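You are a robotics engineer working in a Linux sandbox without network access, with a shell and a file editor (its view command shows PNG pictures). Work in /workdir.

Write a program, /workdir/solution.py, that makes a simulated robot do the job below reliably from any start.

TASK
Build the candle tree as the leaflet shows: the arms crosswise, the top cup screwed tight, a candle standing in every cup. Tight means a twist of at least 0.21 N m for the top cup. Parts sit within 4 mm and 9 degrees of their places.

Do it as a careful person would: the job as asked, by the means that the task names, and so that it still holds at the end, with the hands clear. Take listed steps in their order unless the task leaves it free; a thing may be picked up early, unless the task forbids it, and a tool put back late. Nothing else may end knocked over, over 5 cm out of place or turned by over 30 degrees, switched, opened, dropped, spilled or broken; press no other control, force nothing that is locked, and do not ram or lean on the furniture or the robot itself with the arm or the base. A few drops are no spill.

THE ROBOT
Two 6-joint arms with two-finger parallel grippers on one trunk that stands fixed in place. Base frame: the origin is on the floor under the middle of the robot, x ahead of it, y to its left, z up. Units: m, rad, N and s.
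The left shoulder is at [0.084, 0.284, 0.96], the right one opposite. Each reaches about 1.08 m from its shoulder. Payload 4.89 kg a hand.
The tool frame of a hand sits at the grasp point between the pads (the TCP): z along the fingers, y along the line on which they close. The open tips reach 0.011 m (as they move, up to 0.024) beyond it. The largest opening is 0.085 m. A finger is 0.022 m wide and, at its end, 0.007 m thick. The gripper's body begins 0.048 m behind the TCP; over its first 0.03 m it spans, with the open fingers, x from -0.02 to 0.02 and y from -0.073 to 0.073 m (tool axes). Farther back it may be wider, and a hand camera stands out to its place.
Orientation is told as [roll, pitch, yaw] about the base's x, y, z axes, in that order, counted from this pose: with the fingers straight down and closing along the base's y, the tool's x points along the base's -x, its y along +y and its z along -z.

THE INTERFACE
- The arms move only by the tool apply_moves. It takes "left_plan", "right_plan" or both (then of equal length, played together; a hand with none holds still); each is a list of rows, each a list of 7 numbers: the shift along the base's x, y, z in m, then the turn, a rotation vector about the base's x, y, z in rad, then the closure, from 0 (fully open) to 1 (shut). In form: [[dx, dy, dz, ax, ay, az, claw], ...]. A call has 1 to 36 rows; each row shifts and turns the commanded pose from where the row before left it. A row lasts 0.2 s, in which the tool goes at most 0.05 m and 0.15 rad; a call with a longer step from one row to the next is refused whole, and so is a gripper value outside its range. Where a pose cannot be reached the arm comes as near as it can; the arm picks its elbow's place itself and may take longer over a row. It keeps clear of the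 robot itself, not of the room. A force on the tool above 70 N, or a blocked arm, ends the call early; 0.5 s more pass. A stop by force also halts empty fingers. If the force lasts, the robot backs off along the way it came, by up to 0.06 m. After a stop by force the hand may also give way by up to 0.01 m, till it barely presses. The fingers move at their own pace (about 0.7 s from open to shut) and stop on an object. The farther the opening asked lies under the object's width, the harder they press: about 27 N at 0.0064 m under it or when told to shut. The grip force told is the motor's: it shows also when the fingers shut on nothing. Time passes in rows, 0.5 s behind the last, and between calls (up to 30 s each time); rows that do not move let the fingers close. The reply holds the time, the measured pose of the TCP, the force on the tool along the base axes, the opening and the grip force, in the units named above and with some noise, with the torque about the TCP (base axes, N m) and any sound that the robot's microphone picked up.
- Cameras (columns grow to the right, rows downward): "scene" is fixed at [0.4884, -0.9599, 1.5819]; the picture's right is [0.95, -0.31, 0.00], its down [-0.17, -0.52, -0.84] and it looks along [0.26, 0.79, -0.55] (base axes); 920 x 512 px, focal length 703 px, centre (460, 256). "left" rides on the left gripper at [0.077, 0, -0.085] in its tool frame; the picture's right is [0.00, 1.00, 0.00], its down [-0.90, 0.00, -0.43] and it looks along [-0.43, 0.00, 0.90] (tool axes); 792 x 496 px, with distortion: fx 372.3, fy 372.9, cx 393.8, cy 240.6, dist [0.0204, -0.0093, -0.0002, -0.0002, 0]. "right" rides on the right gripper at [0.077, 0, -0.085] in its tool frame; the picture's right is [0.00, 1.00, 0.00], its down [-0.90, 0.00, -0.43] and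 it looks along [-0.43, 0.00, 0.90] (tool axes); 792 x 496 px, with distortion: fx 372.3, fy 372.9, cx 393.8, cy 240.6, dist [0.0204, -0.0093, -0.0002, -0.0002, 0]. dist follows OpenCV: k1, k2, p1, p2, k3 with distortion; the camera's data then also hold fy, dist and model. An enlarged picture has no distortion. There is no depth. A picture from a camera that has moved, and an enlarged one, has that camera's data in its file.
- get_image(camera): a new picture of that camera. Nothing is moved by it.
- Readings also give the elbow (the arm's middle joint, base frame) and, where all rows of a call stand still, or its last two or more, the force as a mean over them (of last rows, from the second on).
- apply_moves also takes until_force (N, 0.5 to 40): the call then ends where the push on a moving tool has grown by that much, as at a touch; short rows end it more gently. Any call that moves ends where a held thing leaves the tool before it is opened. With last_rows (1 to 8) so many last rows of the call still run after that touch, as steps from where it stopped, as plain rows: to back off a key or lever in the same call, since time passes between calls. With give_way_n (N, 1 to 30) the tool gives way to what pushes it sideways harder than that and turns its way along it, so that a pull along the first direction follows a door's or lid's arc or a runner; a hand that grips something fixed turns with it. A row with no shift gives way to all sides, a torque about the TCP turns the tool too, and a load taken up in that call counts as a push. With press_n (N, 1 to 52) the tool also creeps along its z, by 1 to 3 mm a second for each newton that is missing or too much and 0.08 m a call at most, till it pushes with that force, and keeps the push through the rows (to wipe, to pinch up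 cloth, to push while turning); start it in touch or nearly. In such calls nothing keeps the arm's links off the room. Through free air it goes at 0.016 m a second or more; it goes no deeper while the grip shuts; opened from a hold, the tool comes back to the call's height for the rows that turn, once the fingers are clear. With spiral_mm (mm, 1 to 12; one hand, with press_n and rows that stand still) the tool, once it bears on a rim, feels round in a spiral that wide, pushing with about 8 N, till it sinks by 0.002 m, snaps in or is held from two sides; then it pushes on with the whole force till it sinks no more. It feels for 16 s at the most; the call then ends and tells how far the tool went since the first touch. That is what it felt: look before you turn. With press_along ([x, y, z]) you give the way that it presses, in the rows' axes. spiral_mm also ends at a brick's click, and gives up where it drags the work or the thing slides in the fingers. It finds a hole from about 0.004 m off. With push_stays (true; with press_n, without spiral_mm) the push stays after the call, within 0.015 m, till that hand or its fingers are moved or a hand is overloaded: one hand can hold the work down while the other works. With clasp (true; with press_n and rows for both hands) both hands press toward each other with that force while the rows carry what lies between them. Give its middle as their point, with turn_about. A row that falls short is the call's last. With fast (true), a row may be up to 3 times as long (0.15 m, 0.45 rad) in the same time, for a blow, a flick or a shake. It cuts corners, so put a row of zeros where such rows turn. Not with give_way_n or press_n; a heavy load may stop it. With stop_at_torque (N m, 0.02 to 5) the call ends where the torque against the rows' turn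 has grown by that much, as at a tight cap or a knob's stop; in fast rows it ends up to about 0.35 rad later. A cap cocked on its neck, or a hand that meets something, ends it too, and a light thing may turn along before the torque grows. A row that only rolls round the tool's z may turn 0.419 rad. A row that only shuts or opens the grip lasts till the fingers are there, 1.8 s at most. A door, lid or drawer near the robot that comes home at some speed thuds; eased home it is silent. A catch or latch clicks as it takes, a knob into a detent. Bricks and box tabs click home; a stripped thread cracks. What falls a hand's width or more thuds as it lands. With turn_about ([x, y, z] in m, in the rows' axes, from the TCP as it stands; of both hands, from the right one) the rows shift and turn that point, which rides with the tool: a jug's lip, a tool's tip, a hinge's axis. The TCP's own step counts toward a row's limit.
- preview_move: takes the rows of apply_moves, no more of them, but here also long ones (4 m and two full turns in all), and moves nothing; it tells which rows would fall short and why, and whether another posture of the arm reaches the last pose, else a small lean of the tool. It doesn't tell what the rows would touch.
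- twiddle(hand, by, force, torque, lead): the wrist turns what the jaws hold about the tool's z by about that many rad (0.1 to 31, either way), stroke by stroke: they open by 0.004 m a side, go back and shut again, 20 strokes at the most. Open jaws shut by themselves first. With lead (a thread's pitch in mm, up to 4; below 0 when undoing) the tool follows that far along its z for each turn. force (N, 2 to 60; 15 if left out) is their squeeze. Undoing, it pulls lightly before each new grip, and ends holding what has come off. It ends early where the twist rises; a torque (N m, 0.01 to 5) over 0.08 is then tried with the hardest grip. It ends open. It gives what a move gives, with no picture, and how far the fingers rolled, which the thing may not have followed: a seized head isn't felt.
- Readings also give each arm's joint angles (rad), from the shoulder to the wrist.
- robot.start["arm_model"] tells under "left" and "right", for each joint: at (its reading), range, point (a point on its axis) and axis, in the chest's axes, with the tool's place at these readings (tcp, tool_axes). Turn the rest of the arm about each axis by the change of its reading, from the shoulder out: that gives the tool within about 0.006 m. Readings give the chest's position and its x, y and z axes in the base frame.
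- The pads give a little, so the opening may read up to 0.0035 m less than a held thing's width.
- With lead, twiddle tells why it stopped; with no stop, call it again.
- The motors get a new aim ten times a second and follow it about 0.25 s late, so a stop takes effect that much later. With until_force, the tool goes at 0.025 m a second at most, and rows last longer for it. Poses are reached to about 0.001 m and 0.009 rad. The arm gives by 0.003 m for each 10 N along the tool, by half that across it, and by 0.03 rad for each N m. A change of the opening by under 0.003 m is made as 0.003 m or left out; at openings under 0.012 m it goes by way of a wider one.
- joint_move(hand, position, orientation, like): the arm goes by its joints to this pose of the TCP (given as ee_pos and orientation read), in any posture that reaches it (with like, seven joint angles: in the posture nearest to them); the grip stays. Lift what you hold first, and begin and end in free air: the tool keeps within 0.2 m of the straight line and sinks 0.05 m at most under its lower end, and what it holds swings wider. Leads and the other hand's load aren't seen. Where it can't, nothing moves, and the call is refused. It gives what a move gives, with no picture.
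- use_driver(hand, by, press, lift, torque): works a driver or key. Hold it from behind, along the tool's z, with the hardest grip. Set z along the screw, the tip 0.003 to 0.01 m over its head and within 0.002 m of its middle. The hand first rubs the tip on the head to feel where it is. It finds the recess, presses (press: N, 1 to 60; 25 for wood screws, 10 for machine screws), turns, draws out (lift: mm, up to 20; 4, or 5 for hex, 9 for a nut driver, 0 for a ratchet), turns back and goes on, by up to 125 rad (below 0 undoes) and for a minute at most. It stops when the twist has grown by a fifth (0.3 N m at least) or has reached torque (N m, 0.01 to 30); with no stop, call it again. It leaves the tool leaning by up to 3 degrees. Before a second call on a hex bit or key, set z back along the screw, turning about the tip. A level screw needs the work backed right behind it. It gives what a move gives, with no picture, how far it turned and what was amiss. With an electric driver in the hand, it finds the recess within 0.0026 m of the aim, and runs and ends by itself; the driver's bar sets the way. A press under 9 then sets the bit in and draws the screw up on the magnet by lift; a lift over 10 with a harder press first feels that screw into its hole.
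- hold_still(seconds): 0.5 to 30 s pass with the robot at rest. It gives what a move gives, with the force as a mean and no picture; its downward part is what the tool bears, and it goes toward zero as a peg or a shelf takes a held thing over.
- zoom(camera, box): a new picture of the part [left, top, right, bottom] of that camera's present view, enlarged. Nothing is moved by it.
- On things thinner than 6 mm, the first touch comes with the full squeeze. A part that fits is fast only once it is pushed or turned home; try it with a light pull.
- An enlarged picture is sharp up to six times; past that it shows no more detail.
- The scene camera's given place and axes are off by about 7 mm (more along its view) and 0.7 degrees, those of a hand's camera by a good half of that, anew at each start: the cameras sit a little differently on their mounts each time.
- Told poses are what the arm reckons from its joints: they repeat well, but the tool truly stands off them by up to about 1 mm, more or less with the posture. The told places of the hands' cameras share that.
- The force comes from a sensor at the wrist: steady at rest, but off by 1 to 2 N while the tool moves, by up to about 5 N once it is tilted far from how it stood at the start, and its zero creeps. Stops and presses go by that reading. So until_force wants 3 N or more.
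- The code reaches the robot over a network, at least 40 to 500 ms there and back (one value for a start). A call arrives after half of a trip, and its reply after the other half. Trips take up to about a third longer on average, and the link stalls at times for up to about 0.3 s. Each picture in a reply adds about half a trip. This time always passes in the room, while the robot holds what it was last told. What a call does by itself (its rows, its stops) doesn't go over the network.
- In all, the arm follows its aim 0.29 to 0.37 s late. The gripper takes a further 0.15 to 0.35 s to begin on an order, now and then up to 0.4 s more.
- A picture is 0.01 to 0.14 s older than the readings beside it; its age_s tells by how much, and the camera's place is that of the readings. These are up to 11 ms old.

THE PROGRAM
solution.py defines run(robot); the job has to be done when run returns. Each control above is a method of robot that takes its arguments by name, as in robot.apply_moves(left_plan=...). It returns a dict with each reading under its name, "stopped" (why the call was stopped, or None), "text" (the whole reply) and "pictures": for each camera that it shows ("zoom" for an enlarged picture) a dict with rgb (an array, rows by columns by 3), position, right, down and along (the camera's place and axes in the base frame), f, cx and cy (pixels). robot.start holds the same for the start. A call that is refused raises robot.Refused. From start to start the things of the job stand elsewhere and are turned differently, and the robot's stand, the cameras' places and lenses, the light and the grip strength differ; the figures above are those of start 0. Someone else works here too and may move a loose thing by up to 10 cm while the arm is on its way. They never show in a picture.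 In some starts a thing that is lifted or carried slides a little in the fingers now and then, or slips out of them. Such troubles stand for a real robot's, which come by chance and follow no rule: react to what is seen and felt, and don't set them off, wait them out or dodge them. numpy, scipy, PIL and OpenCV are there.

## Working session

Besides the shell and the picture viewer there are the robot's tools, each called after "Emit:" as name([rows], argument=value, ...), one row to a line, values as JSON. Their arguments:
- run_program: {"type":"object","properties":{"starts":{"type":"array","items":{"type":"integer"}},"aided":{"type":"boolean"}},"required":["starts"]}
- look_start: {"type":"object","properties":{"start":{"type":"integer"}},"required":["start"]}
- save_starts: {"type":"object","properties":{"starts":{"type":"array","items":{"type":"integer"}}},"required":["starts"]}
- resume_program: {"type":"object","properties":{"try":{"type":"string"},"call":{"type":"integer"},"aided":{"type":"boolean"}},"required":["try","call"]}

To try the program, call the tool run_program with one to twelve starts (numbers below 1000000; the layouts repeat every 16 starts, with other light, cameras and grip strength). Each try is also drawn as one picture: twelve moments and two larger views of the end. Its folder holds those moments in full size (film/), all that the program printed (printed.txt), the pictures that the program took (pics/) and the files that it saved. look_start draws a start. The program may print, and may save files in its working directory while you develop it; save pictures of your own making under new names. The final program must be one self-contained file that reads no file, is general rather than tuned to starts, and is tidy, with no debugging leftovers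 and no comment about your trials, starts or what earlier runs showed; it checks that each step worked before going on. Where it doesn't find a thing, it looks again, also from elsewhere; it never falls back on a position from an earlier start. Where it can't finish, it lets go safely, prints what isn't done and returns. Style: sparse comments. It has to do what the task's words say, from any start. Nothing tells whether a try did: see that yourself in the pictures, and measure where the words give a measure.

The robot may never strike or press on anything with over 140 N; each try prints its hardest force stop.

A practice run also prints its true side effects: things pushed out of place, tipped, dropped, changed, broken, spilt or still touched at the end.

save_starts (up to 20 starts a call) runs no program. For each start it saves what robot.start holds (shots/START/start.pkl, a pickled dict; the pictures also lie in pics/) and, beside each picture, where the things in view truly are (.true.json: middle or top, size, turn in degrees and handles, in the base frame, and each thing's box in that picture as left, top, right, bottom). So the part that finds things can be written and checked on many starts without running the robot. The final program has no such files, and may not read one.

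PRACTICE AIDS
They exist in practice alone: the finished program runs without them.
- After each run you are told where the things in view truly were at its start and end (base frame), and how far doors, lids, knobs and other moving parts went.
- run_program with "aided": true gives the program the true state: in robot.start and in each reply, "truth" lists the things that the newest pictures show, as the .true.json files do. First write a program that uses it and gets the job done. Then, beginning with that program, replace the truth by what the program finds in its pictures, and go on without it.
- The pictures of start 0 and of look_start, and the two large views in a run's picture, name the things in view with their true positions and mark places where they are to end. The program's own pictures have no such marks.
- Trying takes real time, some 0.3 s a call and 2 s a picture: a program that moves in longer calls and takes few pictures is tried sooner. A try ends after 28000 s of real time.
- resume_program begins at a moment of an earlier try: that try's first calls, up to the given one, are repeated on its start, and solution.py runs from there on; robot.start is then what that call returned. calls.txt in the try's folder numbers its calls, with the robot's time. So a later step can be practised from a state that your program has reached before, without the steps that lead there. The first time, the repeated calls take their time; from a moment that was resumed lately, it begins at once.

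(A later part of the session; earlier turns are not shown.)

```bash
cd /workdir; cat dev/p1_geometry.py dev/p2_hand.py
```

```text
"""Builds the candle tree: bead, long arm, bead, medium arm, bead, short arm, top cup, seven candles."""
import contextlib
import dataclasses
import functools
import itertools

import cv2
import numpy as np
from numpy.linalg import inv, norm
from scipy.spatial.transform import Rotation

X, Y, Z = np.eye(3)
DEG = np.pi / 180

# Sizes of the parts. Each part's origin is the middle of its underside, an arm runs along its x.
DOME, SQUARE_TOP, ROD_TOP = 0.032, 0.147, 0.165
BEAD_HEIGHT, BEAD_RADIUS = 0.028, 0.0165
ARM_THICK, CUP_RIM = 0.012, 0.027
SPAN = {'long arm': 0.115, 'medium arm': 0.088, 'short arm': 0.060}
TOP_CUP_HEIGHT, TOP_CUP_FLOOR = 0.035, 0.020
CANDLE_HEIGHT, RACK_FLOOR, RACK_TOP = 0.084, 0.006, 0.024
STACK = ['bead', 'long arm', 'bead', 'medium arm', 'bead', 'short arm', 'top cup']
HEIGHT = {'bead': BEAD_HEIGHT, 'top cup': TOP_CUP_HEIGHT, 'candle': CANDLE_HEIGHT, **dict.fromkeys(SPAN, ARM_THICK)}
WIDTH = {'bead': 0.032, 'top cup': 0.0316, 'candle': 0.02, 'foot': 0.008}  # where the fingers take it
THREAD, PITCH = 0.0065, 0.001  # how far the top cup is screwed down, in all and by one turn
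FIRST_TURN = 4.8  # rad, in one grip, to start it on its thread
TIGHT = 0.26  # N m, with a margin over the 0.21 asked for
HOVER = 0.05  # height from which a hand comes down on a thing
AMPLE = 0.049  # score of a pose with all the room and reach that is wanted


class Trouble(Exception):
    """A step did not work; it may be tried again after a new look."""


class Slip(Trouble):
    def __init__(self, hand, thing):
        super().__init__(f'the {thing.kind} slipped out of the {hand.name} hand')
        self.hand, self.thing = hand, thing


def unit(v):
    return v / norm(v, axis=-1, keepdims=True)


def frame(p=(0, 0, 0), turn=(0, 0, 0)):
    """Poses as 4 x 4 matrices, from places and rotation vectors (one or many)."""
    p, turn = np.broadcast_arrays(np.asarray(p, float), np.asarray(turn, float))
    T = np.zeros(p.shape[:-1] + (4, 4))
    T[..., :3, :3] = Rotation.from_rotvec(turn.reshape(-1, 3).copy()).as_matrix().reshape(p.shape[:-1] + (3, 3))
    T[..., :3, 3] = p
    T[..., 3, 3] = 1
    return T


def spin(angle):
    return frame(turn=np.multiply.outer(angle, Z))


def raised(T, height):
    return frame(np.multiply.outer(height, Z)) @ T


def apply(T, points):
    return points @ np.swapaxes(T[..., :3, :3], -1, -2) + T[..., None, :3, 3]


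def turn_between(A, B):
    return Rotation.from_matrix(B[:3, :3] @ A[:3, :3].T).as_rotvec()


def heading(T):
    return np.arctan2(T[1, 0], T[0, 0])


def lean(T):
    return np.arccos(np.clip(T[2, 2], -1, 1))


def flat_distance(A, B):
    return norm(A[..., :2, 3] - B[..., :2, 3], axis=-1)


def pointing(p, yaw=0.0, tilt=0.0):
    """Tool pose with the fingers leaning from straight down toward yaw."""
    return frame(p) @ spin(yaw) @ frame(turn=np.multiply.outer(np.pi - np.asarray(tilt), Y))


def block(x, low, high, half_x=0.0, half_y=0.0, radius=0.0):
    return frame([x, 0, (low + high) / 2]), np.array([half_x, half_y, (high - low) / 2, radius])


def arm_blocks(span):
    return [block(0, 0, ARM_THICK, span, 0.01), block(0, 0, ARM_THICK, 0.013, 0, 0.014),
            block(span, 0, CUP_RIM, radius=0.0145), block(-span, 0, CUP_RIM, radius=0.0145)]


BLOCKS = {
    'foot': [block(0, 0, 0.02, radius=0.06), block(0, 0, 0.027, radius=0.028), block(0, 0, ROD_TOP, radius=0.005)],
    'bead': [block(0, 0.005, 0.023, radius=BEAD_RADIUS), block(0, 0, BEAD_HEIGHT, radius=0.011)],
    'top cup': [block(0, 0, TOP_CUP_HEIGHT, radius=0.016)],
    'candle': [block(0, 0, 0.078, radius=0.01), block(0, 0, 0.092, radius=0.003)],
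    'obstacle': [block(0, 0, 0.03, radius=0.04)],
    'rack': [block(0, 0, RACK_TOP, 0.115, 0.058)],
    'leaflet': [(frame(turn=-27 * DEG * X) @ frame([0, 0.05, 0.15]), np.array([0.213, 0.053, 0.153, 0]))],
    **{kind: arm_blocks(span) for kind, span in SPAN.items()},
}


class Thing:
    """A part at a place in the frame of its base: another part, a hand, or the room (None)."""

    def __init__(self, kind, place):
        self.kind, self.place, self.base = kind, place, None

    @property
    def T(self):
        return self.base.T @ self.place if self.base else self.place

    def put(self, T, base=None):
        self.base, self.place = base, inv(base.T) @ T if base else T

    @property
    def middle(self):
        return (self.T @ BLOCKS[self.kind][0][0])[:3, 3]

    def solids(self):
        return [(self.T @ T, size) for T, size in BLOCKS[self.kind]]


def over(thing, T):
    return (thing.T - T)[2, 3]


def carries(base, thing):
    return thing is base or isinstance(thing.base, Thing) and carries(base, thing.base)


def solids_of(things):
    return [solid for thing in things for solid in thing.solids()]


def distance_to(solids, points, limit=0.1):
    """Signed distance from points to the nearest solid, up to the limit."""
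    flat = points.reshape(-1, 3)
    best = np.full(len(flat), limit)
    for T, size in solids:
        q = np.abs(flat @ T[:3, :3] - T[:3, 3] @ T[:3, :3]) - size[:3]
        near = np.flatnonzero(np.maximum(np.maximum(q[:, 0], q[:, 1]) - size[3], q[:, 2]) < best)
        x, y, z = q[near].T
        side = np.hypot(np.maximum(x, 0), np.maximum(y, 0)) + np.minimum(np.maximum(x, y), 0) - size[3]
        d = np.hypot(np.maximum(side, 0), np.maximum(z, 0)) + np.minimum(np.maximum(side, z), 0)
        best[near] = np.minimum(best[near], d)
    return best.reshape(points.shape[:-1])


def part_balls(kind):
    """Balls (x, y, z, radius) that cover a part."""
    if kind in SPAN:
        span = SPAN[kind]
        return np.array([[x, 0, 0.01, 0.014] for x in np.linspace(-span, span, 15)]
                        + [[x, 0, 0.014, 0.018] for x in (-span, span)])
    if kind == 'foot':
        return np.array([[r * np.cos(a), r * np.sin(a), 0.011, 0.011] for r in (0.025, 0.05) for a in np.arange(16) * np.pi / 8])
    if kind == 'candle':
        return np.array([[0, 0, z, 0.012] for z in np.linspace(0.008, 0.078, 7)])
    return np.array([[0, 0, 0.014, 0.017] if kind == 'bead' else [0, 0, 0.0175, 0.022]])


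UPPER_ARM, FOREARM, WRIST_SIDE, WRIST_LINK, HAND_LENGTH = 0.425, 0.392, 0.134, 0.1, 0.242
FULL_GAP, MAX_ROLL = 0.085, 2.88


def tip_reach(gap):
    return np.sqrt(0.0567 ** 2 - (gap / 2 - 0.0054) ** 2) - 0.0327


def finger_balls(gap):
    y, tip = gap / 2, tip_reach(gap)
    one = [[x, y + 0.0035, tip - z, 0.004] for x in (-0.0075, 0, 0.0075) for z in (0.0038, 0.012, 0.022, 0.033)]
    one += [[x, y + 0.008, tip - z, 0.0065] for x in (-0.003, 0.003) for z in (0.013, 0.024)]
    one += [[x, y + out, tip - 0.046, 0.011] for x in (-0.009, 0.009) for out in (0.009, 0.02)]
    knuckle, joint = np.array([0, y + 0.022, tip - 0.046]), np.array([0, 0.055 + y / 5, -0.066 - y / 2])
    one += [[*(knuckle + share * (joint - knuckle)), 0.015] for share in (0.35, 0.7, 1)]
    return np.array(one + [[x, -y, z, r] for x, y, z, r in one])


BODY_BALLS = np.array(
    [[x, y, -0.056, 0.008] for x in (-0.012, 0, 0.012) for y in (-0.014, 0, 0.014)]
    + [[0, y, z, 0.021] for y in (-0.022, 0, 0.022) for z in (-0.072, -0.088)]
    + [[0.031 * np.cos(a), 0.031 * np.sin(a), -0.104, 0.01] for a in np.arange(12) * np.pi / 6]
    + [[0, 0, z, 0.046] for z in (-0.13, -0.155, -0.18)] + [[0, 0, z, 0.055] for z in (-0.21, -0.24, -0.27)]
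    + [[x, y, z, 0.008] for y in (-0.008, 0.008) for x, z in ((0.091, -0.1), (0.075, -0.108), (0.071, -0.094), (0.087, -0.086))]
    + [[0.081, 0, -0.097, 0.016], [0.055, 0, -0.114, 0.012]]
    + [[-0.047, y, z, 0.008] for y in (-0.009, 0, 0.009) for z in (-0.085, -0.097, -0.109)] + [[-0.037, 0, -0.088, 0.011]])


class Hand:
    def __init__(self, robot, name):
        self.robot, self.name = robot, name
        self.side = 1 if name == 'left' else -1
        self.update(robot.start)
        self.shoulder = np.add(robot.start['arm_model'][name]['point'][0], robot.start['chest position'])
        self.aim = self.T
        self.claw = 1 - min(self.gap / FULL_GAP, 1)
        self.held = self.width = None  # the part in the fingers, and the gap that it leaves
        self.guard = {}  # once it has bumped into something, it feels its way
        self.mount = np.eye(4)  # correction of the camera's told pose
        self.camera = inv(self.T) @ camera_pose(robot.start['pictures'][name])
        self.wood = None  # the table's colour in its pictures
        self.home = pointing([0.42, 0.42 * self.side, 1.05])

    def read(self, key):
        return np.asarray(self.state[f'{self.name}_{key}'], float)

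    def update(self, state):
        self.state = state
        self.T = frame(self.read('ee_pos'), Rotation.from_euler('xyz', self.read('orientation')).as_rotvec()) @ pointing([0, 0, 0])
        self.gap = float(self.read('finger_gap'))

    @property
    def balls(self):
        """Balls that cover the fingers and their load, in the tool's frame."""
        load = part_balls(self.held.kind) if self.held else np.zeros((0, 4))
        return np.vstack([finger_balls(self.gap), np.c_[apply(self.held.place if self.held else np.eye(4), load[:, :3]), load[:, 3]]])

    def wrist(self, tcp, z):
        """Wrist centre, the arm plane's normal and the direction of the wrist's last link."""
        centre = tcp - HAND_LENGTH * z
        d = centre - self.shoulder
        swing = np.arctan2(d[:, 1], d[:, 0]) + self.side * np.arcsin(np.minimum(WRIST_SIDE / np.hypot(d[:, 0], d[:, 1]), 1))
        normal = np.stack([-np.sin(swing), np.cos(swing), 0 * swing], 1)
        return centre, normal, unit(np.cross(z, normal))

    def posture(self, T):
        """For tool poses: the spare reach, the wrist's roll and balls that cover the arm."""
        z = T[:, :3, 2]
        centre, normal, link = self.wrist(T[:, :3, 3], z)
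        roll = np.arctan2((np.cross(link, T[:, :3, 0]) * z).sum(1), -(link * T[:, :3, 0]).sum(1))
        inner = centre - WRIST_LINK * link
        end = inner + self.side * WRIST_SIDE * normal
        length = norm(end - self.shoulder, axis=1, keepdims=True)
        along = (end - self.shoulder) / length
        part = (length ** 2 + UPPER_ARM ** 2 - FOREARM ** 2) / (2 * length)
        elbow = self.shoulder + part * along + np.sqrt(np.maximum(UPPER_ARM ** 2 - part ** 2, 0)) * np.cross(along, normal)
        balls = [inner + s * link for s in (-0.025, 0, 0.035, 0.07)]
        balls += [inner + s * self.side * normal for s in (0.04, 0.08, 0.12, 0.16)]
        balls += [end + s * (elbow - end) for s in np.linspace(0.1, 0.8, 7)]
        spare = np.minimum(UPPER_ARM + FOREARM - 0.004 - length[:, 0], length[:, 0] - 0.3)
        spare[(np.abs(roll) > MAX_ROLL) | (np.abs((z * normal).sum(1)) > 0.85)] = -1
        return spare, roll, np.stack(balls, 1)

    def room(self, T, balls, solids, table):
        """For tool poses: the clearance of some balls (fingers, load) and that of the rest of the arm."""
        links = self.posture(T)[2]
        fingers = (distance_to(solids, apply(T, balls[:, :3])) - balls[:, 3]).min(1)
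        points = np.concatenate([apply(T, BODY_BALLS[:, :3]), links], 1)
        radii = np.r_[BODY_BALLS[:, 3], np.full(links.shape[1], 0.056)]
        return fingers, (np.minimum(distance_to(solids, points), points[..., 2] - table) - radii).min(1)

    def sight(self, T, grip, solids):
        """For tool poses: how free the camera's line of sight to a gripped thing is, from 0 to 1."""
        line = np.linspace(self.camera[:3, 3], grip[:3, 3], 16)[2:10]
        return np.maximum(distance_to(solids, apply(T, line), 0.01).min(-1), 0) / 0.01

    def between(self, A, B, step=0.02):
        """Poses on the straight way from A to B, with the wrist rolling inside its range."""
        rolls = self.posture(np.array([A, B]))[1]
        turn = abs(rolls[1] - rolls[0]) + norm(A[:3, 2] - B[:3, 2])
        count = int(max(norm(B[:3, 3] - A[:3, 3]) / step, turn / 0.1)) + 1
        s = np.linspace(0, 1, count + 1)[1:, None]
        T = frame(A[:3, 3] + s * (B[:3, 3] - A[:3, 3]))
        z = unit(A[:3, 2] + s * (B[:3, 2] - A[:3, 2]))
        link = self.wrist(T[:, :3, 3], z)[2]
        roll = rolls[0] + s * (rolls[1] - rolls[0])
        x = np.sin(roll) * np.cross(z, link) - np.cos(roll) * link
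        T[:, :3, :3] = np.stack([x, np.cross(z, x), z], 2)
        return T

    def route(self, goal, solids, table, room):
        """A short way to the goal by two via poses, with so much room (less near its ends), or None."""
        balls = self.balls
        solids = solids + [(frame((table - 0.5) * Z), np.array([3, 3, 0.515, 0]))]
        ends = np.array([self.aim, goal])
        slack = np.minimum(*self.room(ends, balls, solids, table)) - 0.002
        least = min(self.posture(ends)[0].min() - 0.002, 0)

        def clear(A, B):
            T = self.between(A, B, 0.015)
            needed = (slack + room / 0.09 * norm(T[:, None, :3, 3] - ends[:, :3, 3], axis=2)).min(1)
            return (self.posture(T)[0] > least).all() and \
                (np.minimum(*self.room(T, balls, solids, table)) >= np.minimum(needed, room)).all()

        shifts = np.array([[back, aside, up] for back in (0, -0.06, -0.14, -0.25) for aside in (0, -0.12, 0.12, -0.24, 0.24)
                           for up in (0, 0.03, 0.06, 0.1, 0.14, 0.19, 0.25)])
        outs, ins = (frame(shifts @ spin(np.arctan2(*(T[1::-1, 3] - self.shoulder[1::-1])))[:3, :3].T) @ T for T in ends)
        legs = norm(shifts, axis=1)
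        length = 1.2 * (legs[:, None] + legs) + norm(outs[:, None, :3, 3] - ins[:, :3, 3], axis=2)
        leaves = functools.cache(lambda i: clear(self.aim, outs[i]))
        arrives = functools.cache(lambda j: clear(ins[j], goal))
        pairs = zip(*np.unravel_index(np.argsort(length, axis=None), length.shape))
        for i, j in itertools.islice(((i, j) for i, j in pairs if leaves(i) and arrives(j)), 1500):
            if clear(outs[i], ins[j]):
                return [outs[i], ins[j], goal]
        return None

    def call(self, control, **options):
        self.update(getattr(self.robot, control)(**options))
        if self.held and (self.gap < self.width - 0.006 or 'left the tool' in (self.state['stopped'] or '')):
            thing, self.held, self.aim = self.held, None, self.T
            raise Slip(self, thing)
        return self.state['stopped']

    def follow(self, poses, **options):
        """Moves through the poses; returns why it stopped early, if it did."""
        rows = []
        for T in poses:
            shift, turn = T[:3, 3] - self.aim[:3, 3], turn_between(self.aim, T)
            count = int(max(norm(shift) / 0.045, norm(turn) / 0.14)) + 1
            rows += [[*(shift / count).tolist(), *(turn / count).tolist(), float(self.claw)]] * count
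            self.aim = T
        for first in range(0, len(rows), 36):
            stopped = self.call('apply_moves', **{f'{self.name}_plan': rows[first:first + 36]}, **options)
            if stopped:
                self.aim = self.T
                return stopped
        return None

    def slide(self, goal, step=0.02, **options):
        return self.follow([*self.between(self.aim, goal, step), goal], **options)

    def lift(self, height):
        if self.slide(raised(self.aim, height), 0.01):
            raise Trouble(self.state['stopped'])

    def travel(self, goal, solids, table):
        vias = self.route(goal, solids, table, 0.018) or self.route(goal, solids, table, 0.005)
        if not vias:
            raise Trouble(f'no clear way for the {self.name} hand')
        poses = [self.aim]
        for via in vias:
            if not np.allclose(via, poses[-1]):
                poses += [*self.between(poses[-1], via, 0.025 if self.held else 0.04), via]
        stopped = self.follow(poses[1:] + [goal] * 3, **self.guard)
        if stopped:
            self.guard = {'until_force': 12}
            raise Trouble(stopped)
        self.aim = self.T

    def settle(self, goal, tolerance=0.0008):
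        """Brings the measured pose to the goal, in free air."""
        for _ in range(3):
            self.aim = self.T
            if norm(goal[:3, 3] - self.aim[:3, 3]) < tolerance and norm(turn_between(self.aim, goal)) < 0.006:
                break
            stopped = self.follow([*self.between(self.aim, goal, 0.01)] + [goal] * 3)
            if stopped:
                raise Trouble(stopped)
        self.aim = self.T

    def open(self, gap):
        self.claw = 1 - gap / FULL_GAP
        return self.follow([self.aim])

    def press(self, push, rows, **options):
        self.follow([self.aim] * rows, press_n=push, press_along=[0, 0, -1], **options)
        self.aim = self.T

    def sticks(self, height):
        """Draws the held part up with a light pull; tells whether it stays put instead."""
        stopped = self.slide(raised(self.aim, height), 0.002, until_force=5)
        if stopped:
            self.follow([raised(self.aim, -0.001)])
        return bool(stopped)

    def twist(self, angle):
        """Rolls the tool a little; returns the torque about the vertical."""
        self.follow([self.aim @ spin(angle)])
        return self.read('ft_torque')[2]

    def see(self):
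        picture = self.robot.get_image(camera=self.name)['pictures'][self.name]
        note('      settled by', (camera_pose(picture) @ inv(self.camera) - self.T)[:3, 3] * 1000)  #dev
        self.aim = self.T = camera_pose(picture) @ inv(self.camera)
        return View(picture, self)

    def zoom(self, view, point, share):
        """The surroundings of a point, enlarged from so large a share of the present view."""
        whole = np.array(view.rgb.shape[1::-1])
        size = (share * whole).astype(int)
        corner = np.clip(view.project(point) - size / 2, 0, whole - size).astype(int)
        return View(self.robot.zoom(camera=self.name, box=[*corner.tolist(), *(corner + size).tolist()])['pictures']['zoom'], self)
```

```bash
cd /workdir; cat dev/p3_sight.py dev/p4_fit.py dev/p5_find.py
```

```text
def rim(z, radius, slopes=(90,), x=0.0):
    """Samples of a round edge: place, direction, and two normals that must face the eye for it to show."""
    a = np.linspace(0, 2 * np.pi, int(np.clip(radius * 3000, 12, 90)), endpoint=False)
    out = np.stack([np.cos(a), np.sin(a), 0 * a], 1)
    normals = [np.cos(s * DEG) * out + np.sin(s * DEG) * Z for s in (slopes[0], slopes[-1])]
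    return np.stack([x * X + z * Z + radius * out, np.cross(Z, out), *normals], 1)


def crease(a, b, normals, count=None):
    a, b = np.array(a, float), np.array(b, float)
    count = count or int(np.clip(norm(b - a) / 0.003, 2, 40))
    return np.array([[a + (i + 0.5) / count * (b - a), unit(b - a), normals[0], normals[-1]] for i in range(count)])


def copies(edges, *maps):
    return np.concatenate([np.concatenate(edges) @ np.array(M, float).T for M in maps])


QUARTERS = spin(np.arange(4) * np.pi / 2)[:, :3, :3]


def arm_edges(span):
    border = [(0, 0.014), (0.016, 0.014), (0.028, 0.01), (span - 0.026, 0.01), (span - 0.013, 0.015)]
    side = [crease([*a, z], [*b, z], normals) for a, b in zip(border, border[1:])
            for z, normals in ((ARM_THICK, [Z]), (0, [Y - 0.15 * Z]))]
    hole = [crease([0.0044, -0.0035, ARM_THICK], [0.0044, 0.0035, ARM_THICK], [Z], 5)]
    cups = [rim(CUP_RIM, radius, x=x) for x in (-span, span) for radius in (0.0139, 0.0116)]
    return np.concatenate([copies(side, *(np.diag([i, j, 1]) for i in (1, -1) for j in (1, -1))), copies(hole, *QUARTERS), *cups])


def rod_edges():
    corners = [crease([0.004, y, 0.04], [0.004, y, SQUARE_TOP], normals, 14)
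               for y, side in ((-0.0033, -Y), (0.0033, Y)) for normals in ([X + side, -X], [X, X + side])]
    return copies(corners + [crease([0.004, -0.003, SQUARE_TOP], [0.004, 0.003, SQUARE_TOP], [X + 2 * Z], 8)], *QUARTERS)


SHEET = apply(frame(turn=-27 * DEG * X), np.array([[-0.21, 0, 0], [0.21, 0, 0], [0.21, 0, 0.297], [-0.21, 0, 0.297]]))
EDGES = {
    'foot': np.concatenate([rim(0.0011, 0.0598, (0,)), rim(0.0105, 0.0598, (22, 180)), rim(0.012, 0.0562, (0,)),
                            rim(0.017, 0.056, (50, 180)), rim(ROD_TOP, 0.002), rod_edges()]),
    'bead': np.concatenate([rim(z, radius, slopes) for z, up in ((0, -1), (BEAD_HEIGHT, 1)) for radius, slopes in
                            ((0.0069, [90 * up]), (0.009, [90 * up, 180 + 58 * up]), (0.009, [58 * up, -90 * up]))]),
    'top cup': np.concatenate([rim(TOP_CUP_HEIGHT, 0.0144), rim(TOP_CUP_HEIGHT, 0.0144, (0, -90)), rim(TOP_CUP_HEIGHT, 0.0116),
                               rim(0.002, 0.0156, (0,)), rim(0.002, 0.0156, (-90, 180))]),
    'candle': np.concatenate([rim(0, 0.01, (0,)), rim(0, 0.01, (-90, 180)), rim(0.076, 0.0098, (45, 180))]),
    'leaflet': np.concatenate([crease(a, b, [Z]) for a, b in zip(SHEET, np.roll(SHEET, 1, 0))]),
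    **{kind: arm_edges(span) for kind, span in SPAN.items()},
}
# Smooth round faces, whose outline depends on the viewpoint: x, then height and radius at both ends.
CONES = {
    'foot': [(0, 0.153, 0.003, 0.163, 0.003)],
    'top cup': [(0, 0.002, 0.0158, 0.018, 0.0158), (0, 0.021, 0.0144, 0.034, 0.0144)],
    'candle': [(0, 0.002, 0.01, 0.075, 0.01), (0, 0.077, 0.009, 0.083, 0.002)],
    **{kind: [(x, 0.013, 0.0139, 0.026, 0.0139) for x in (-span, span)] for kind, span in SPAN.items()},
}


def outline(kind, eye):
    """Places and directions of the edges of a part that face an eye, in the part's frame."""
    edges = EDGES[kind]
    found = [edges[(np.einsum('nij,nj->ni', edges[:, 2:], eye - edges[:, 0]) > 0).all(1), :2]]
    for x, low, r_low, high, r_high in CONES.get(kind, []):
        to_eye = eye - [x, 0, low]
        cosine = (r_low + (r_high - r_low) / (high - low) * to_eye[2]) / np.hypot(*to_eye[:2])
        for sign in (1, -1) if abs(cosine) < 0.9 else ():
            out = spin(np.arctan2(to_eye[1], to_eye[0]) + sign * np.arccos(cosine))[:3, 0]
            found.append(crease([x, 0, low] + r_low * out, [x, 0, high] + r_high * out, [Z], int((high - low) / 0.002) + 2)[:, :2])
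    if kind == 'bead':
        to_eye = eye - BEAD_HEIGHT / 2 * Z
        lift = BEAD_RADIUS ** 2 / norm(to_eye)
        ring = rim(lift, np.sqrt(BEAD_RADIUS ** 2 - lift ** 2))[:, :2] @ Rotation.align_vectors([to_eye], [Z])[0].as_matrix().T
        ring = ring[np.abs(ring[:, 0, 2]) < BEAD_HEIGHT / 2 - 0.0005]
        found.append(ring + [BEAD_HEIGHT / 2 * Z, 0 * Z])
    return np.concatenate(found).swapaxes(0, 1)


def camera_pose(picture):
    axes = np.transpose([picture['right'], picture['down'], picture['along']])
    return frame(picture['position'], Rotation.from_matrix(axes).as_rotvec())


class View:
    """One picture, with the camera that took it."""

    def __init__(self, picture, hand):
        self.hand, self.tool = hand, hand.T
        self.told = camera_pose(picture)
        self.error = np.eye(4)  # of the arm's reckoning in this posture
        self.focal = np.array([picture['f'], picture.get('fy', picture['f'])])
        self.centre = np.array([picture['cx'], picture['cy']]) - 0.5
        self.distortion = picture.get('dist', np.zeros(5))
        self.rgb = np.array(picture['rgb'], np.uint8)
        balls = finger_balls(hand.gap)
        self.finger_balls = apply(self.tool, balls[:, :3]), balls[:, 3]
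        self.load = hand.held.solids() if hand.held else []

    @property
    def T(self):
        return self.told @ self.hand.mount @ self.error

    @property
    def eye(self):
        return self.T[:3, 3]

    def project(self, points):
        """Pixels of points; those that are far out of view get a pixel outside the picture."""
        T = self.T
        local = (points - T[:3, 3]) @ T[:3, :3]
        depth = np.maximum(local[..., 2], 1e-3)
        x, y = np.clip(local[..., 0] / depth, -2, 2), np.clip(local[..., 1] / depth, -2, 2)
        k1, k2, p1, p2, k3 = self.distortion
        rr = np.minimum(x * x + y * y, 2.2)
        radial = 1 + rr * (k1 + rr * (k2 + rr * k3))
        bent = [x * radial + 2 * p1 * x * y + p2 * (rr + 2 * x * x), y * radial + 2 * p2 * x * y + p1 * (rr + 2 * y * y)]
        return (np.stack(bent, -1) * self.focal + self.centre).astype(np.float32)

    def sample(self, points, how=cv2.INTER_LINEAR):
        return np.float32(cv2.remap(self.rgb, self.project(points), None, how, borderMode=cv2.BORDER_REPLICATE))

    def sees(self, points, solids=(), margin=4):
        pixels = self.project(points)
        seen = ((pixels > margin) & (pixels < np.array(self.rgb.shape[1::-1]) - margin)).all(1)
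        rays, lengths = unit(self.eye - points), norm(self.eye - points, axis=1)
        centres, radii = self.finger_balls
        offsets = centres - points[:, None]
        along = np.clip(np.einsum('nkj,nj->nk', offsets, rays), 0, lengths[:, None])
        seen &= (norm(offsets - along[..., None] * rays[:, None], axis=2) > radii + 0.0005).all(1)
        if seen.any() and solids:
            steps = np.minimum(np.arange(0.003, 0.25, 0.004), lengths[seen, None])
            seen[seen] = distance_to(solids, points[seen, None] + steps[..., None] * rays[seen, None], 0.0).min(1) > -0.0005
        return seen

    def tints(self):
        """Redness, yellowness and brightness of each pixel."""
        logs = np.log(cv2.GaussianBlur(np.float32(self.rgb), (0, 0), 1) + 10)
        return np.dstack([logs[..., 0] - logs[..., 1], logs[..., 1] - logs[..., 2], logs[..., 2]])

    def colours(self):
        """The same, against the table's colour in this picture."""
        tints = self.tints()
        samples = tints[::3, ::3].reshape(-1, 3)
        wood = samples[(np.abs(samples - self.hand.wood) < [0.12, 0.2, 0.5]).all(1)]
        return np.float16(tints - (np.median(wood, 0) if len(wood) > 500 else self.hand.wood))

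    def uncovered(self, things):
        """Mask of the pixels that show neither the fingers nor one of the things."""
        mask = np.ones(self.rgb.shape[:2], np.uint8)
        centres, radii = self.finger_balls
        for pixel, radius in zip(self.project(centres), (radii + 0.002) * self.focal[0] / norm(centres - self.eye, axis=1)):
            cv2.circle(mask, pixel.astype(int).tolist(), int(1.3 * radius), 0, -1)
        ring = spin(np.arange(12) * np.pi / 6 + np.pi / 12)[:, :3, 0]
        for T, size in solids_of(things):
            flat = np.sign(ring) * size[:3] + (size[3] + 0.003) * ring
            corners = apply(T, np.vstack([flat + sign * (size[2] + 0.002) * Z for sign in (1, -1)]))
            corners = corners[(corners - self.eye) @ self.T[:3, 2] > 0.01]
            if len(corners) > 2:
                cv2.fillConvexPoly(mask, cv2.convexHull(self.project(corners).astype(np.int32)), 0)
        return mask

    def edges(self, kind, T, solids, reach):
        """For the visible outline of a part: the colour steps found across it, within reach."""
        points, directions = outline(kind, apply(inv(T), self.eye[None])[0])
        points, directions = apply(T, points), directions @ T[:3, :3].T
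        normals = np.cross(directions, unit(points - self.eye))
        keep = self.sees(points, solids) & (norm(normals, axis=1) > 0.15)
        if keep.sum() < 8:
            return None
        points, normals = points[keep], unit(normals[keep])
        pixel = (points - self.eye) @ self.T[:3, 2] / self.focal[0]
        step = np.maximum(0.6 * pixel, reach / 30)
        half = int(reach / np.median(step)) + 7
        across = step[:, None] * np.arange(-half, half + 1)
        lines = points[:, None] + across[..., None] * normals[:, None]
        along = (2 * step[:, None] * np.cross(normals, unit(points - self.eye)))[:, None]
        colours = sum(self.sample(lines + k * along) for k in (-1, 0, 1)) / 3
        change = colours[:, 3:] - colours[:, :-3]
        relative = change / ((colours[:, 3:] + colours[:, :-3]) / 2 + 20)
        shade = relative.mean(2)
        strength = np.sqrt(shade ** 2 + 6 * ((relative - shade[..., None]) ** 2).sum(2))
        size = norm(change, axis=2) + 1e-6
        before, here, after = size[:, :-2], size[:, 1:-1], size[:, 2:]
        peak = (here >= before) & (here > after)
        shift = np.where(peak, (after - before) / np.maximum(2 * (2 * here - before - after), 1e-6), 0)
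        strength = peak * strength[:, 1:-1] ** 2
        return points, normals, pixel, across[:, 2:-3] + (0.5 + shift) * step[:, None], strength / (strength + 0.2 ** 2)


def rod_turn(views, foot):
    """The turn of the square rod, from where its long edges show in enlarged views."""
    across, turns = np.arange(-140, 141) * 0.00005, np.arange(90) * DEG
    corners = apply(spin(turns[:, None] + np.arange(4) * np.pi / 2), np.array([[0.004, -0.0033, 0], [0.004, 0.0033, 0]])).reshape(90, 8, 3)
    score = np.zeros(90)
    for view in views:
        to_eye = (view.eye - foot.T[:3, 3]) * [1, 1, 0]
        side = np.cross(Z, unit(to_eye))
        points = foot.T[:3, 3] + across[:, None] * side + np.linspace(0.06, 0.137, 64)[:, None, None] * Z
        strip = view.sample(points, cv2.INTER_CUBIC).reshape(4, 16, -1, 3).mean(1)
        steps = np.sqrt(norm(np.gradient(cv2.GaussianBlur(strip, (7, 1), 1.5), axis=1), axis=2)).mean(0)
        for i, near in enumerate(corners @ unit(to_eye)):
            at = corners[i] @ side / (1 - near / norm(to_eye))
            ends = [at.argmin(), at.argmax()]
            shown = at[near >= np.interp(at, at[ends], near[ends]) - 1e-9]
            pattern = np.exp(-0.5 * ((across[12:-12, None] - shown) / 0.00012) ** 2).max(1)
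            score[i] += np.correlate(steps - np.median(steps), unit(pattern)).max()
    return turns[score.argmax()]


def twist(points, normals, T):
    """How a small shift and turn of frame T, in its own axes, moves points along their normals."""
    return np.hstack([normals @ T[:3, :3], np.cross(points - T[:3, 3], normals) @ T[:3, :3]])


def spread(shift, turn):
    return np.r_[np.broadcast_to(shift, 3), np.broadcast_to(turn, 3)].astype(float)


class Unknown:
    """A pose to be fitted; it may depart from its first value by about sigma, along the axes of a frame."""

    def __init__(self, owner, key, axes, sigma):
        self.owner, self.key, self.axes, self.sigma = owner, key, axes, sigma
        self.first, self.change = getattr(owner, key), np.zeros(6)
        self.local = self.first @ inv(owner.T) @ axes if key == 'place' else axes

    def move(self, change):
        self.change = self.change + change
        setattr(self.owner, self.key, self.local @ frame(self.change[:3], self.change[3:]) @ inv(self.local) @ self.first)


def resting(thing, shift=0.01, turn=0.3, height=0.0003, tilt=0.001):
    return Unknown(thing, 'place', frame(thing.middle), spread([shift, shift, height], [tilt, tilt, turn]))


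def fit(views, parts, reach, others=(), shared=(), level=None, hidden=0.0):
    """Moves the unknowns till the parts' outlines lie on edges.

    Returns each part's share of matched outline, which tends to `hidden` where little of it can be seen.
    """
    unknowns = [*parts, *shared]
    at = {id(u.owner): slice(6 * i, 6 * i + 6) for i, u in enumerate(unknowns)}
    prior = np.diag(np.concatenate([u.sigma for u in unknowns]) ** 2)
    if level:
        heights = np.arange(len(parts)) * 6 + 2
        prior[np.ix_(heights, heights)] += level ** 2
    stiffness = inv(prior)
    things = {*others, *(u.owner for u in parts)}
    for window in (reach, reach / 3, 0):
        rows = []
        for part, view in itertools.product(parts, views):
            thing = part.owner
            solids = solids_of(things - {thing}) + view.load * (thing.base is not view.hand)
            found = view.edges(thing.kind, thing.T, solids, 2 * window + 0.0006)
            if found:
                points, normals, pixel, offsets, strength = found
                J = np.zeros((len(points), len(prior)))
                for carrier in parts:
                    if carries(carrier.owner, thing):
                        J[:, at[id(carrier.owner)]] = twist(points, normals, carrier.axes @ frame(carrier.change[:3]))
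                for owner in (view, view.hand):
                    if id(owner) in at:
                        J[:, at[id(owner)]] = -twist(points, normals, view.T)
                rows.append((thing, view, J, np.hypot(0.6 * pixel, 0.0002), offsets, strength))
        so_far, step = np.concatenate([u.change for u in unknowns]), np.zeros(len(prior))
        for width in np.geomspace(1, 0.25, 7) * window:
            A, b = stiffness.copy(), -stiffness @ so_far
            support = {part.owner: [] for part in parts}
            for thing, view, J, noise, offsets, strength in rows:
                miss = offsets - (J @ step)[:, None]
                weights = strength * np.exp(-0.5 * miss ** 2 / (noise ** 2 + width ** 2)[:, None])
                total = weights.sum(1) + 1e-9
                trust = total / (total + 0.15) / (4 * noise ** 2 + width ** 2)
                A += J.T @ (trust[:, None] * J)
                b += J.T @ (trust * (weights * offsets).sum(1) / total)
                support[thing].append(total / (total + 0.15))
            step = np.linalg.solve(A, b)
        for u in unknowns:
            u.move(step[at[id(u.owner)]])
    return [np.concatenate([np.full(10, hidden), *shares]).mean() for shares in support.values()]


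# Share of its outline that must lie on edges: for a part to be worth a closer look, where it is expected, and elsewhere.
MAYBE, SEEN, FOUND = 0.45, 0.5, 0.6


def ramp(value, low, high):
    return np.clip((value - low) / (high - low), 0, 1)


def likeness(kind, colours):
    """How much each pixel looks like the stuff that a thing is made of."""
    red, yellow, bright = np.moveaxis(np.float32(colours), -1, 0)
    if kind == 'leaflet':
        return ramp(-yellow, 0.2, 0.3) * ramp(bright, 0, 0.3)
    if kind == 'candle':
        return ramp(yellow, 0.15, 0.35) * ramp(-red, -0.17, -0.07)
    brass = ramp(yellow, 0.35, 0.65) * ramp(red, 0.08, 0.2)
    paint = ramp(red - yellow, 0.35, 0.6)
    return brass if kind == 'top cup' else paint if kind == 'foot' else np.maximum(paint, brass)


def marks(kind):
    """Points within a thing, and how far beside them its surroundings begin."""
    if kind == 'leaflet':
        return np.array([x * X + s * (SHEET[2] - SHEET[1]) for x in np.linspace(-0.2, 0.2, 9) for s in (0.04, 0.3, 0.55)]), 0.025
    if kind in SPAN:
        return np.array([[x, y, 0.01] for x in np.linspace(-1, 1, 13) * (SPAN[kind] + 0.006) for y in (-0.005, 0.005)]), 0.018
    if kind == 'candle':
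        return np.array([[x, 0, z] for z in (0.026, 0.042, 0.058, 0.072) for x in (-0.003, 0.003)]), 0.02
    height, radius = (0.018, 0.044) if kind == 'foot' else (0.016, 0.009)
    return rim(height, radius)[::3, 0], 0.016 + radius / 4


def laid(kind, slope=90):
    """The pose of a round part on its side."""
    return frame(WIDTH[kind] / 2 * Z, slope * DEG * Y) @ frame(-HEIGHT[kind] / 2 * Z)


def rests(kind):
    """The ways in which a part may come to rest, on the table or on something else."""
    if kind in SPAN:
        return [frame(), frame(0.01 * Z), frame(CUP_RIM * Z, np.pi * X), frame([0, ARM_THICK / 2, 0.015], np.pi / 2 * X)]
    if kind == 'candle':
        return [frame(), frame(RACK_TOP * Z), *raised(laid(kind), np.array([0, 0.5, 1]) * RACK_TOP)]
    return [frame(), laid(kind), laid(kind, 62 if kind == 'bead' else 180)]


def askew(thing, table):
    return lean(thing.T) > 0.02 or thing.T[2, 3] > table.height + RACK_FLOOR + 0.002


def racked(thing, table):
    return thing.kind == 'candle' and thing.base is None and lean(thing.T) < 0.5 and thing.T[2, 3] > table.height + RACK_FLOOR / 2


class Map:
    """What some views show over the table, seen from above, leaving out the known things."""

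    def __init__(self, views, known, table, cell):
        self.views, self.cell = views, cell
        xs, ys = (np.arange(low - 0.01, high + 0.01, cell) for low, high in zip(table.low, table.high))
        self.grid = np.stack(np.broadcast_arrays(xs[:, None], ys, 0.0), -1)
        self.masks = [view.uncovered(known) for view in views]
        self.solids = solids_of(known)

    def votes(self, kind, heights):
        """Mean likeness at some heights, and whether any view shows the place."""
        total = np.zeros((len(heights), *self.grid.shape[:2], 2), np.float32)
        for view, mask in zip(self.views, self.masks):
            layers = np.dstack([likeness(kind, view.colours) * mask, mask])
            for level, height in zip(total, heights):
                level += cv2.remap(layers, view.project(self.grid + height * Z), None, cv2.INTER_LINEAR)
        return total[..., 0] / np.maximum(total[..., 1], 1e-3), np.minimum(total[..., 1], 1)

    def slopes(self, height):
        """Mean rise in brightness along x and along y."""
        total = 0
        for view, mask in zip(self.views, self.masks):
            bright = np.where(mask, view.colours @ np.float32([1 / 3, 2 / 3, 1]), np.nan)
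            slope = np.gradient(cv2.remap(bright, view.project(self.grid + height * Z), None, cv2.INTER_LINEAR, borderValue=np.nan))
            total = total + np.array([np.nan_to_num(slope), np.isfinite(slope)])
        return total[0] / np.maximum(total[1], 1)

    def bead_scores(self, height):
        """Beads are nearly as pale as the table, so they are told by their sharp round outline."""
        centres, total = self.grid + height * Z, 0
        for view, mask in zip(self.views, self.masks):
            pale = view.colours @ np.float32([-2, -2, 1])
            dy, dx = np.gradient(cv2.GaussianBlur(pale, (0, 0), 0.8) - cv2.GaussianBlur(pale, (0, 0), 3))
            rays = unit(centres - view.eye)
            right = unit(np.cross(view.T[:3, 1], rays))
            middle, u, v = (view.project(centres + BEAD_RADIUS * d) for d in (0, right, np.cross(rays, right)))
            for c, s in spin(np.arange(16) * np.pi / 8)[:, :2, 0].astype(np.float32):
                step = cv2.dilate(ramp(-c * dx - s * dy, 0.015, 0.05), np.ones((4, 4)))
                total = total + cv2.remap(np.dstack([step * mask, mask]), middle + c * (u - middle) + s * (v - middle), None, cv2.INTER_LINEAR)
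        return total[..., 0] / (total[..., 1] + 6) * (distance_to(self.solids, centres) > 0.012)

    def colour_scores(self, kind, rest):
        """Likeness within a thing less that around it, at the best turn for each place."""
        inside, reach = marks(kind)
        inside = apply(rest, inside)
        around = (inside[:, None] + reach * spin(np.arange(8) * np.pi / 4)[:, :3, 0]).reshape(-1, 3)
        around = around[distance_to(Thing(kind, rest).solids(), around) > 0.005]
        points, n = np.vstack([inside, around[::len(around) // 40 + 1]]), len(inside)
        heights, layer = np.unique(np.round(points[:, 2] / 0.004), return_inverse=True)
        votes, seen = self.votes(kind, heights * 0.004)
        cells = np.argwhere(cv2.blur(votes[layer[norm(inside[:, :2], axis=1).argmin()]], (7, 7)) > 0.25)
        turns = np.arange(1 if kind in WIDTH and abs(rest[2, 2]) > 0.9 else 72) * 5 * DEG
        scores = []
        for offsets in apply(spin(turns), points):
            at = np.clip(cells[:, None] + np.round(offsets[:, :2] / self.cell).astype(int), 0, np.array(votes.shape[1:]) - 1)
            weight = seen[layer, at[..., 0], at[..., 1]]
            value = weight * votes[layer, at[..., 0], at[..., 1]]
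            scores.append(value[:, :n].sum(1) / np.maximum(weight[:, :n].sum(1), 0.7 * n)
                          - (value[:, n:].sum(1) + 1) / (weight[:, n:].sum(1) + 2))
        best = np.zeros((2, *votes.shape[1:]))
        best[:, cells[:, 0], cells[:, 1]] = np.max(scores, 0), turns[np.argmax(scores, 0)]
        return best

    def matches(self, kind, rest, count):
        """Poses that may suit a thing which rests as given (its height included), the likeliest first."""
        if kind == 'bead':
            score, turn = self.bead_scores(Thing(kind, rest).middle[2]), np.zeros(self.grid.shape[:2])
        else:
            score, turn = self.colour_scores(kind, rest)
        extra_turns = spin(np.arange(12 if kind == 'bead' and lean(rest) > 1 else 1) * np.pi / 6)
        for _ in range(count):
            best = np.unravel_index(score.argmax(), score.shape)
            if score[best] > 0.15:
                yield from frame(self.grid[best], turn[best] * Z) @ extra_turns @ rest
            score[norm(self.grid - self.grid[best], axis=2) < max(0.02, 5 * self.cell)] = 0


class Table:
    def __init__(self):
        self.height = 0.75
        self.low, self.high = np.array([0.4, -0.8]), np.array([1.3, 0.9])

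    def find_edges(self, views, foot):
        """The front edge and the ends are the sharpest drops in brightness around the foot."""
        plan = Map(views, [foot], Table(), 0.005)
        xs, ys = plan.grid[:, 0, 0], plan.grid[0, :, 1]
        along_x, along_y = plan.slopes(self.height)
        front = xs[(np.median(along_x[:, np.abs(ys) < 0.45], 1) * (xs < foot.T[0, 3] - 0.02)).argmax()]
        rise = np.median(along_y[np.abs(xs - front - 0.2) < 0.15], 0)
        self.low = np.array([front, ys[(rise * (ys < foot.T[1, 3])).argmax()]])
        self.high[1] = ys[(rise * (ys > foot.T[1, 3])).argmin()]

    def margin(self, T):
        return np.minimum(T[..., :2, 3] - self.low, self.high - T[..., :2, 3]).min(-1)


def guess(kind, views, known, table, ways, count):
    """Things of a kind that the views may show besides the known ones."""
    plan = Map(views, known, table, 0.008 if kind == 'leaflet' else 0.0025)
    return [Thing(kind, T) for rest in ways for T in plan.matches(kind, raised(rest, table.height), 2 * count + 3)]


def sift(guesses, views, known, table, least, reach=0.004):
    """Fits the guesses; returns the best one for each place where one fits well enough, the best first."""
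    supports, things = {}, []
    for thing in guesses:
        rack = [Thing('rack', frame([*thing.T[:2, 3], table.height]))] * bool(racked(thing, table))
        slack = {'height': 0.01, 'tilt': 0.2} if askew(thing, table) else {}
        supports[thing] = fit(views, [resting(thing, turn=0.5, **slack)], reach, known + rack)[0] - 0.03 * bool(slack)
    for thing in sorted(guesses, key=supports.get, reverse=True):
        if supports[thing] > least and table.margin(frame(thing.middle)) > 0.005 and not any(same_place(thing, t) for t in things):
            things.append(thing)
    if guesses: note('find', guesses[0].kind, [(round(supports[t], 2), t.middle.round(3), round(lean(t.T) / DEG)) for t in things], 'rest', [(round(supports[t], 2), t.middle.round(3), round(lean(t.T) / DEG)) for t in sorted(guesses, key=supports.get, reverse=True) if t not in things and all(not same_place(t, o) or np.abs(t.T[:3, 2] @ o.T[:3, 2]) < 0.96 for o in things)][:2], audit(things[0]) if things else '')  #dev
    return things


def same_place(a, b):
    return norm(a.middle - b.middle) < 0.018


def find(kind, views, known, table, count=1):
    """The things of a kind that the views show standing upright, candles in their rack."""
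    guesses = guess(kind, views, known, table, [frame(RACK_FLOOR * (kind == 'candle') * Z)], count)
    return sift(guesses, views, known, table, *((0.4, 0.013) if kind == 'leaflet' else (FOUND,)))[:count]
```

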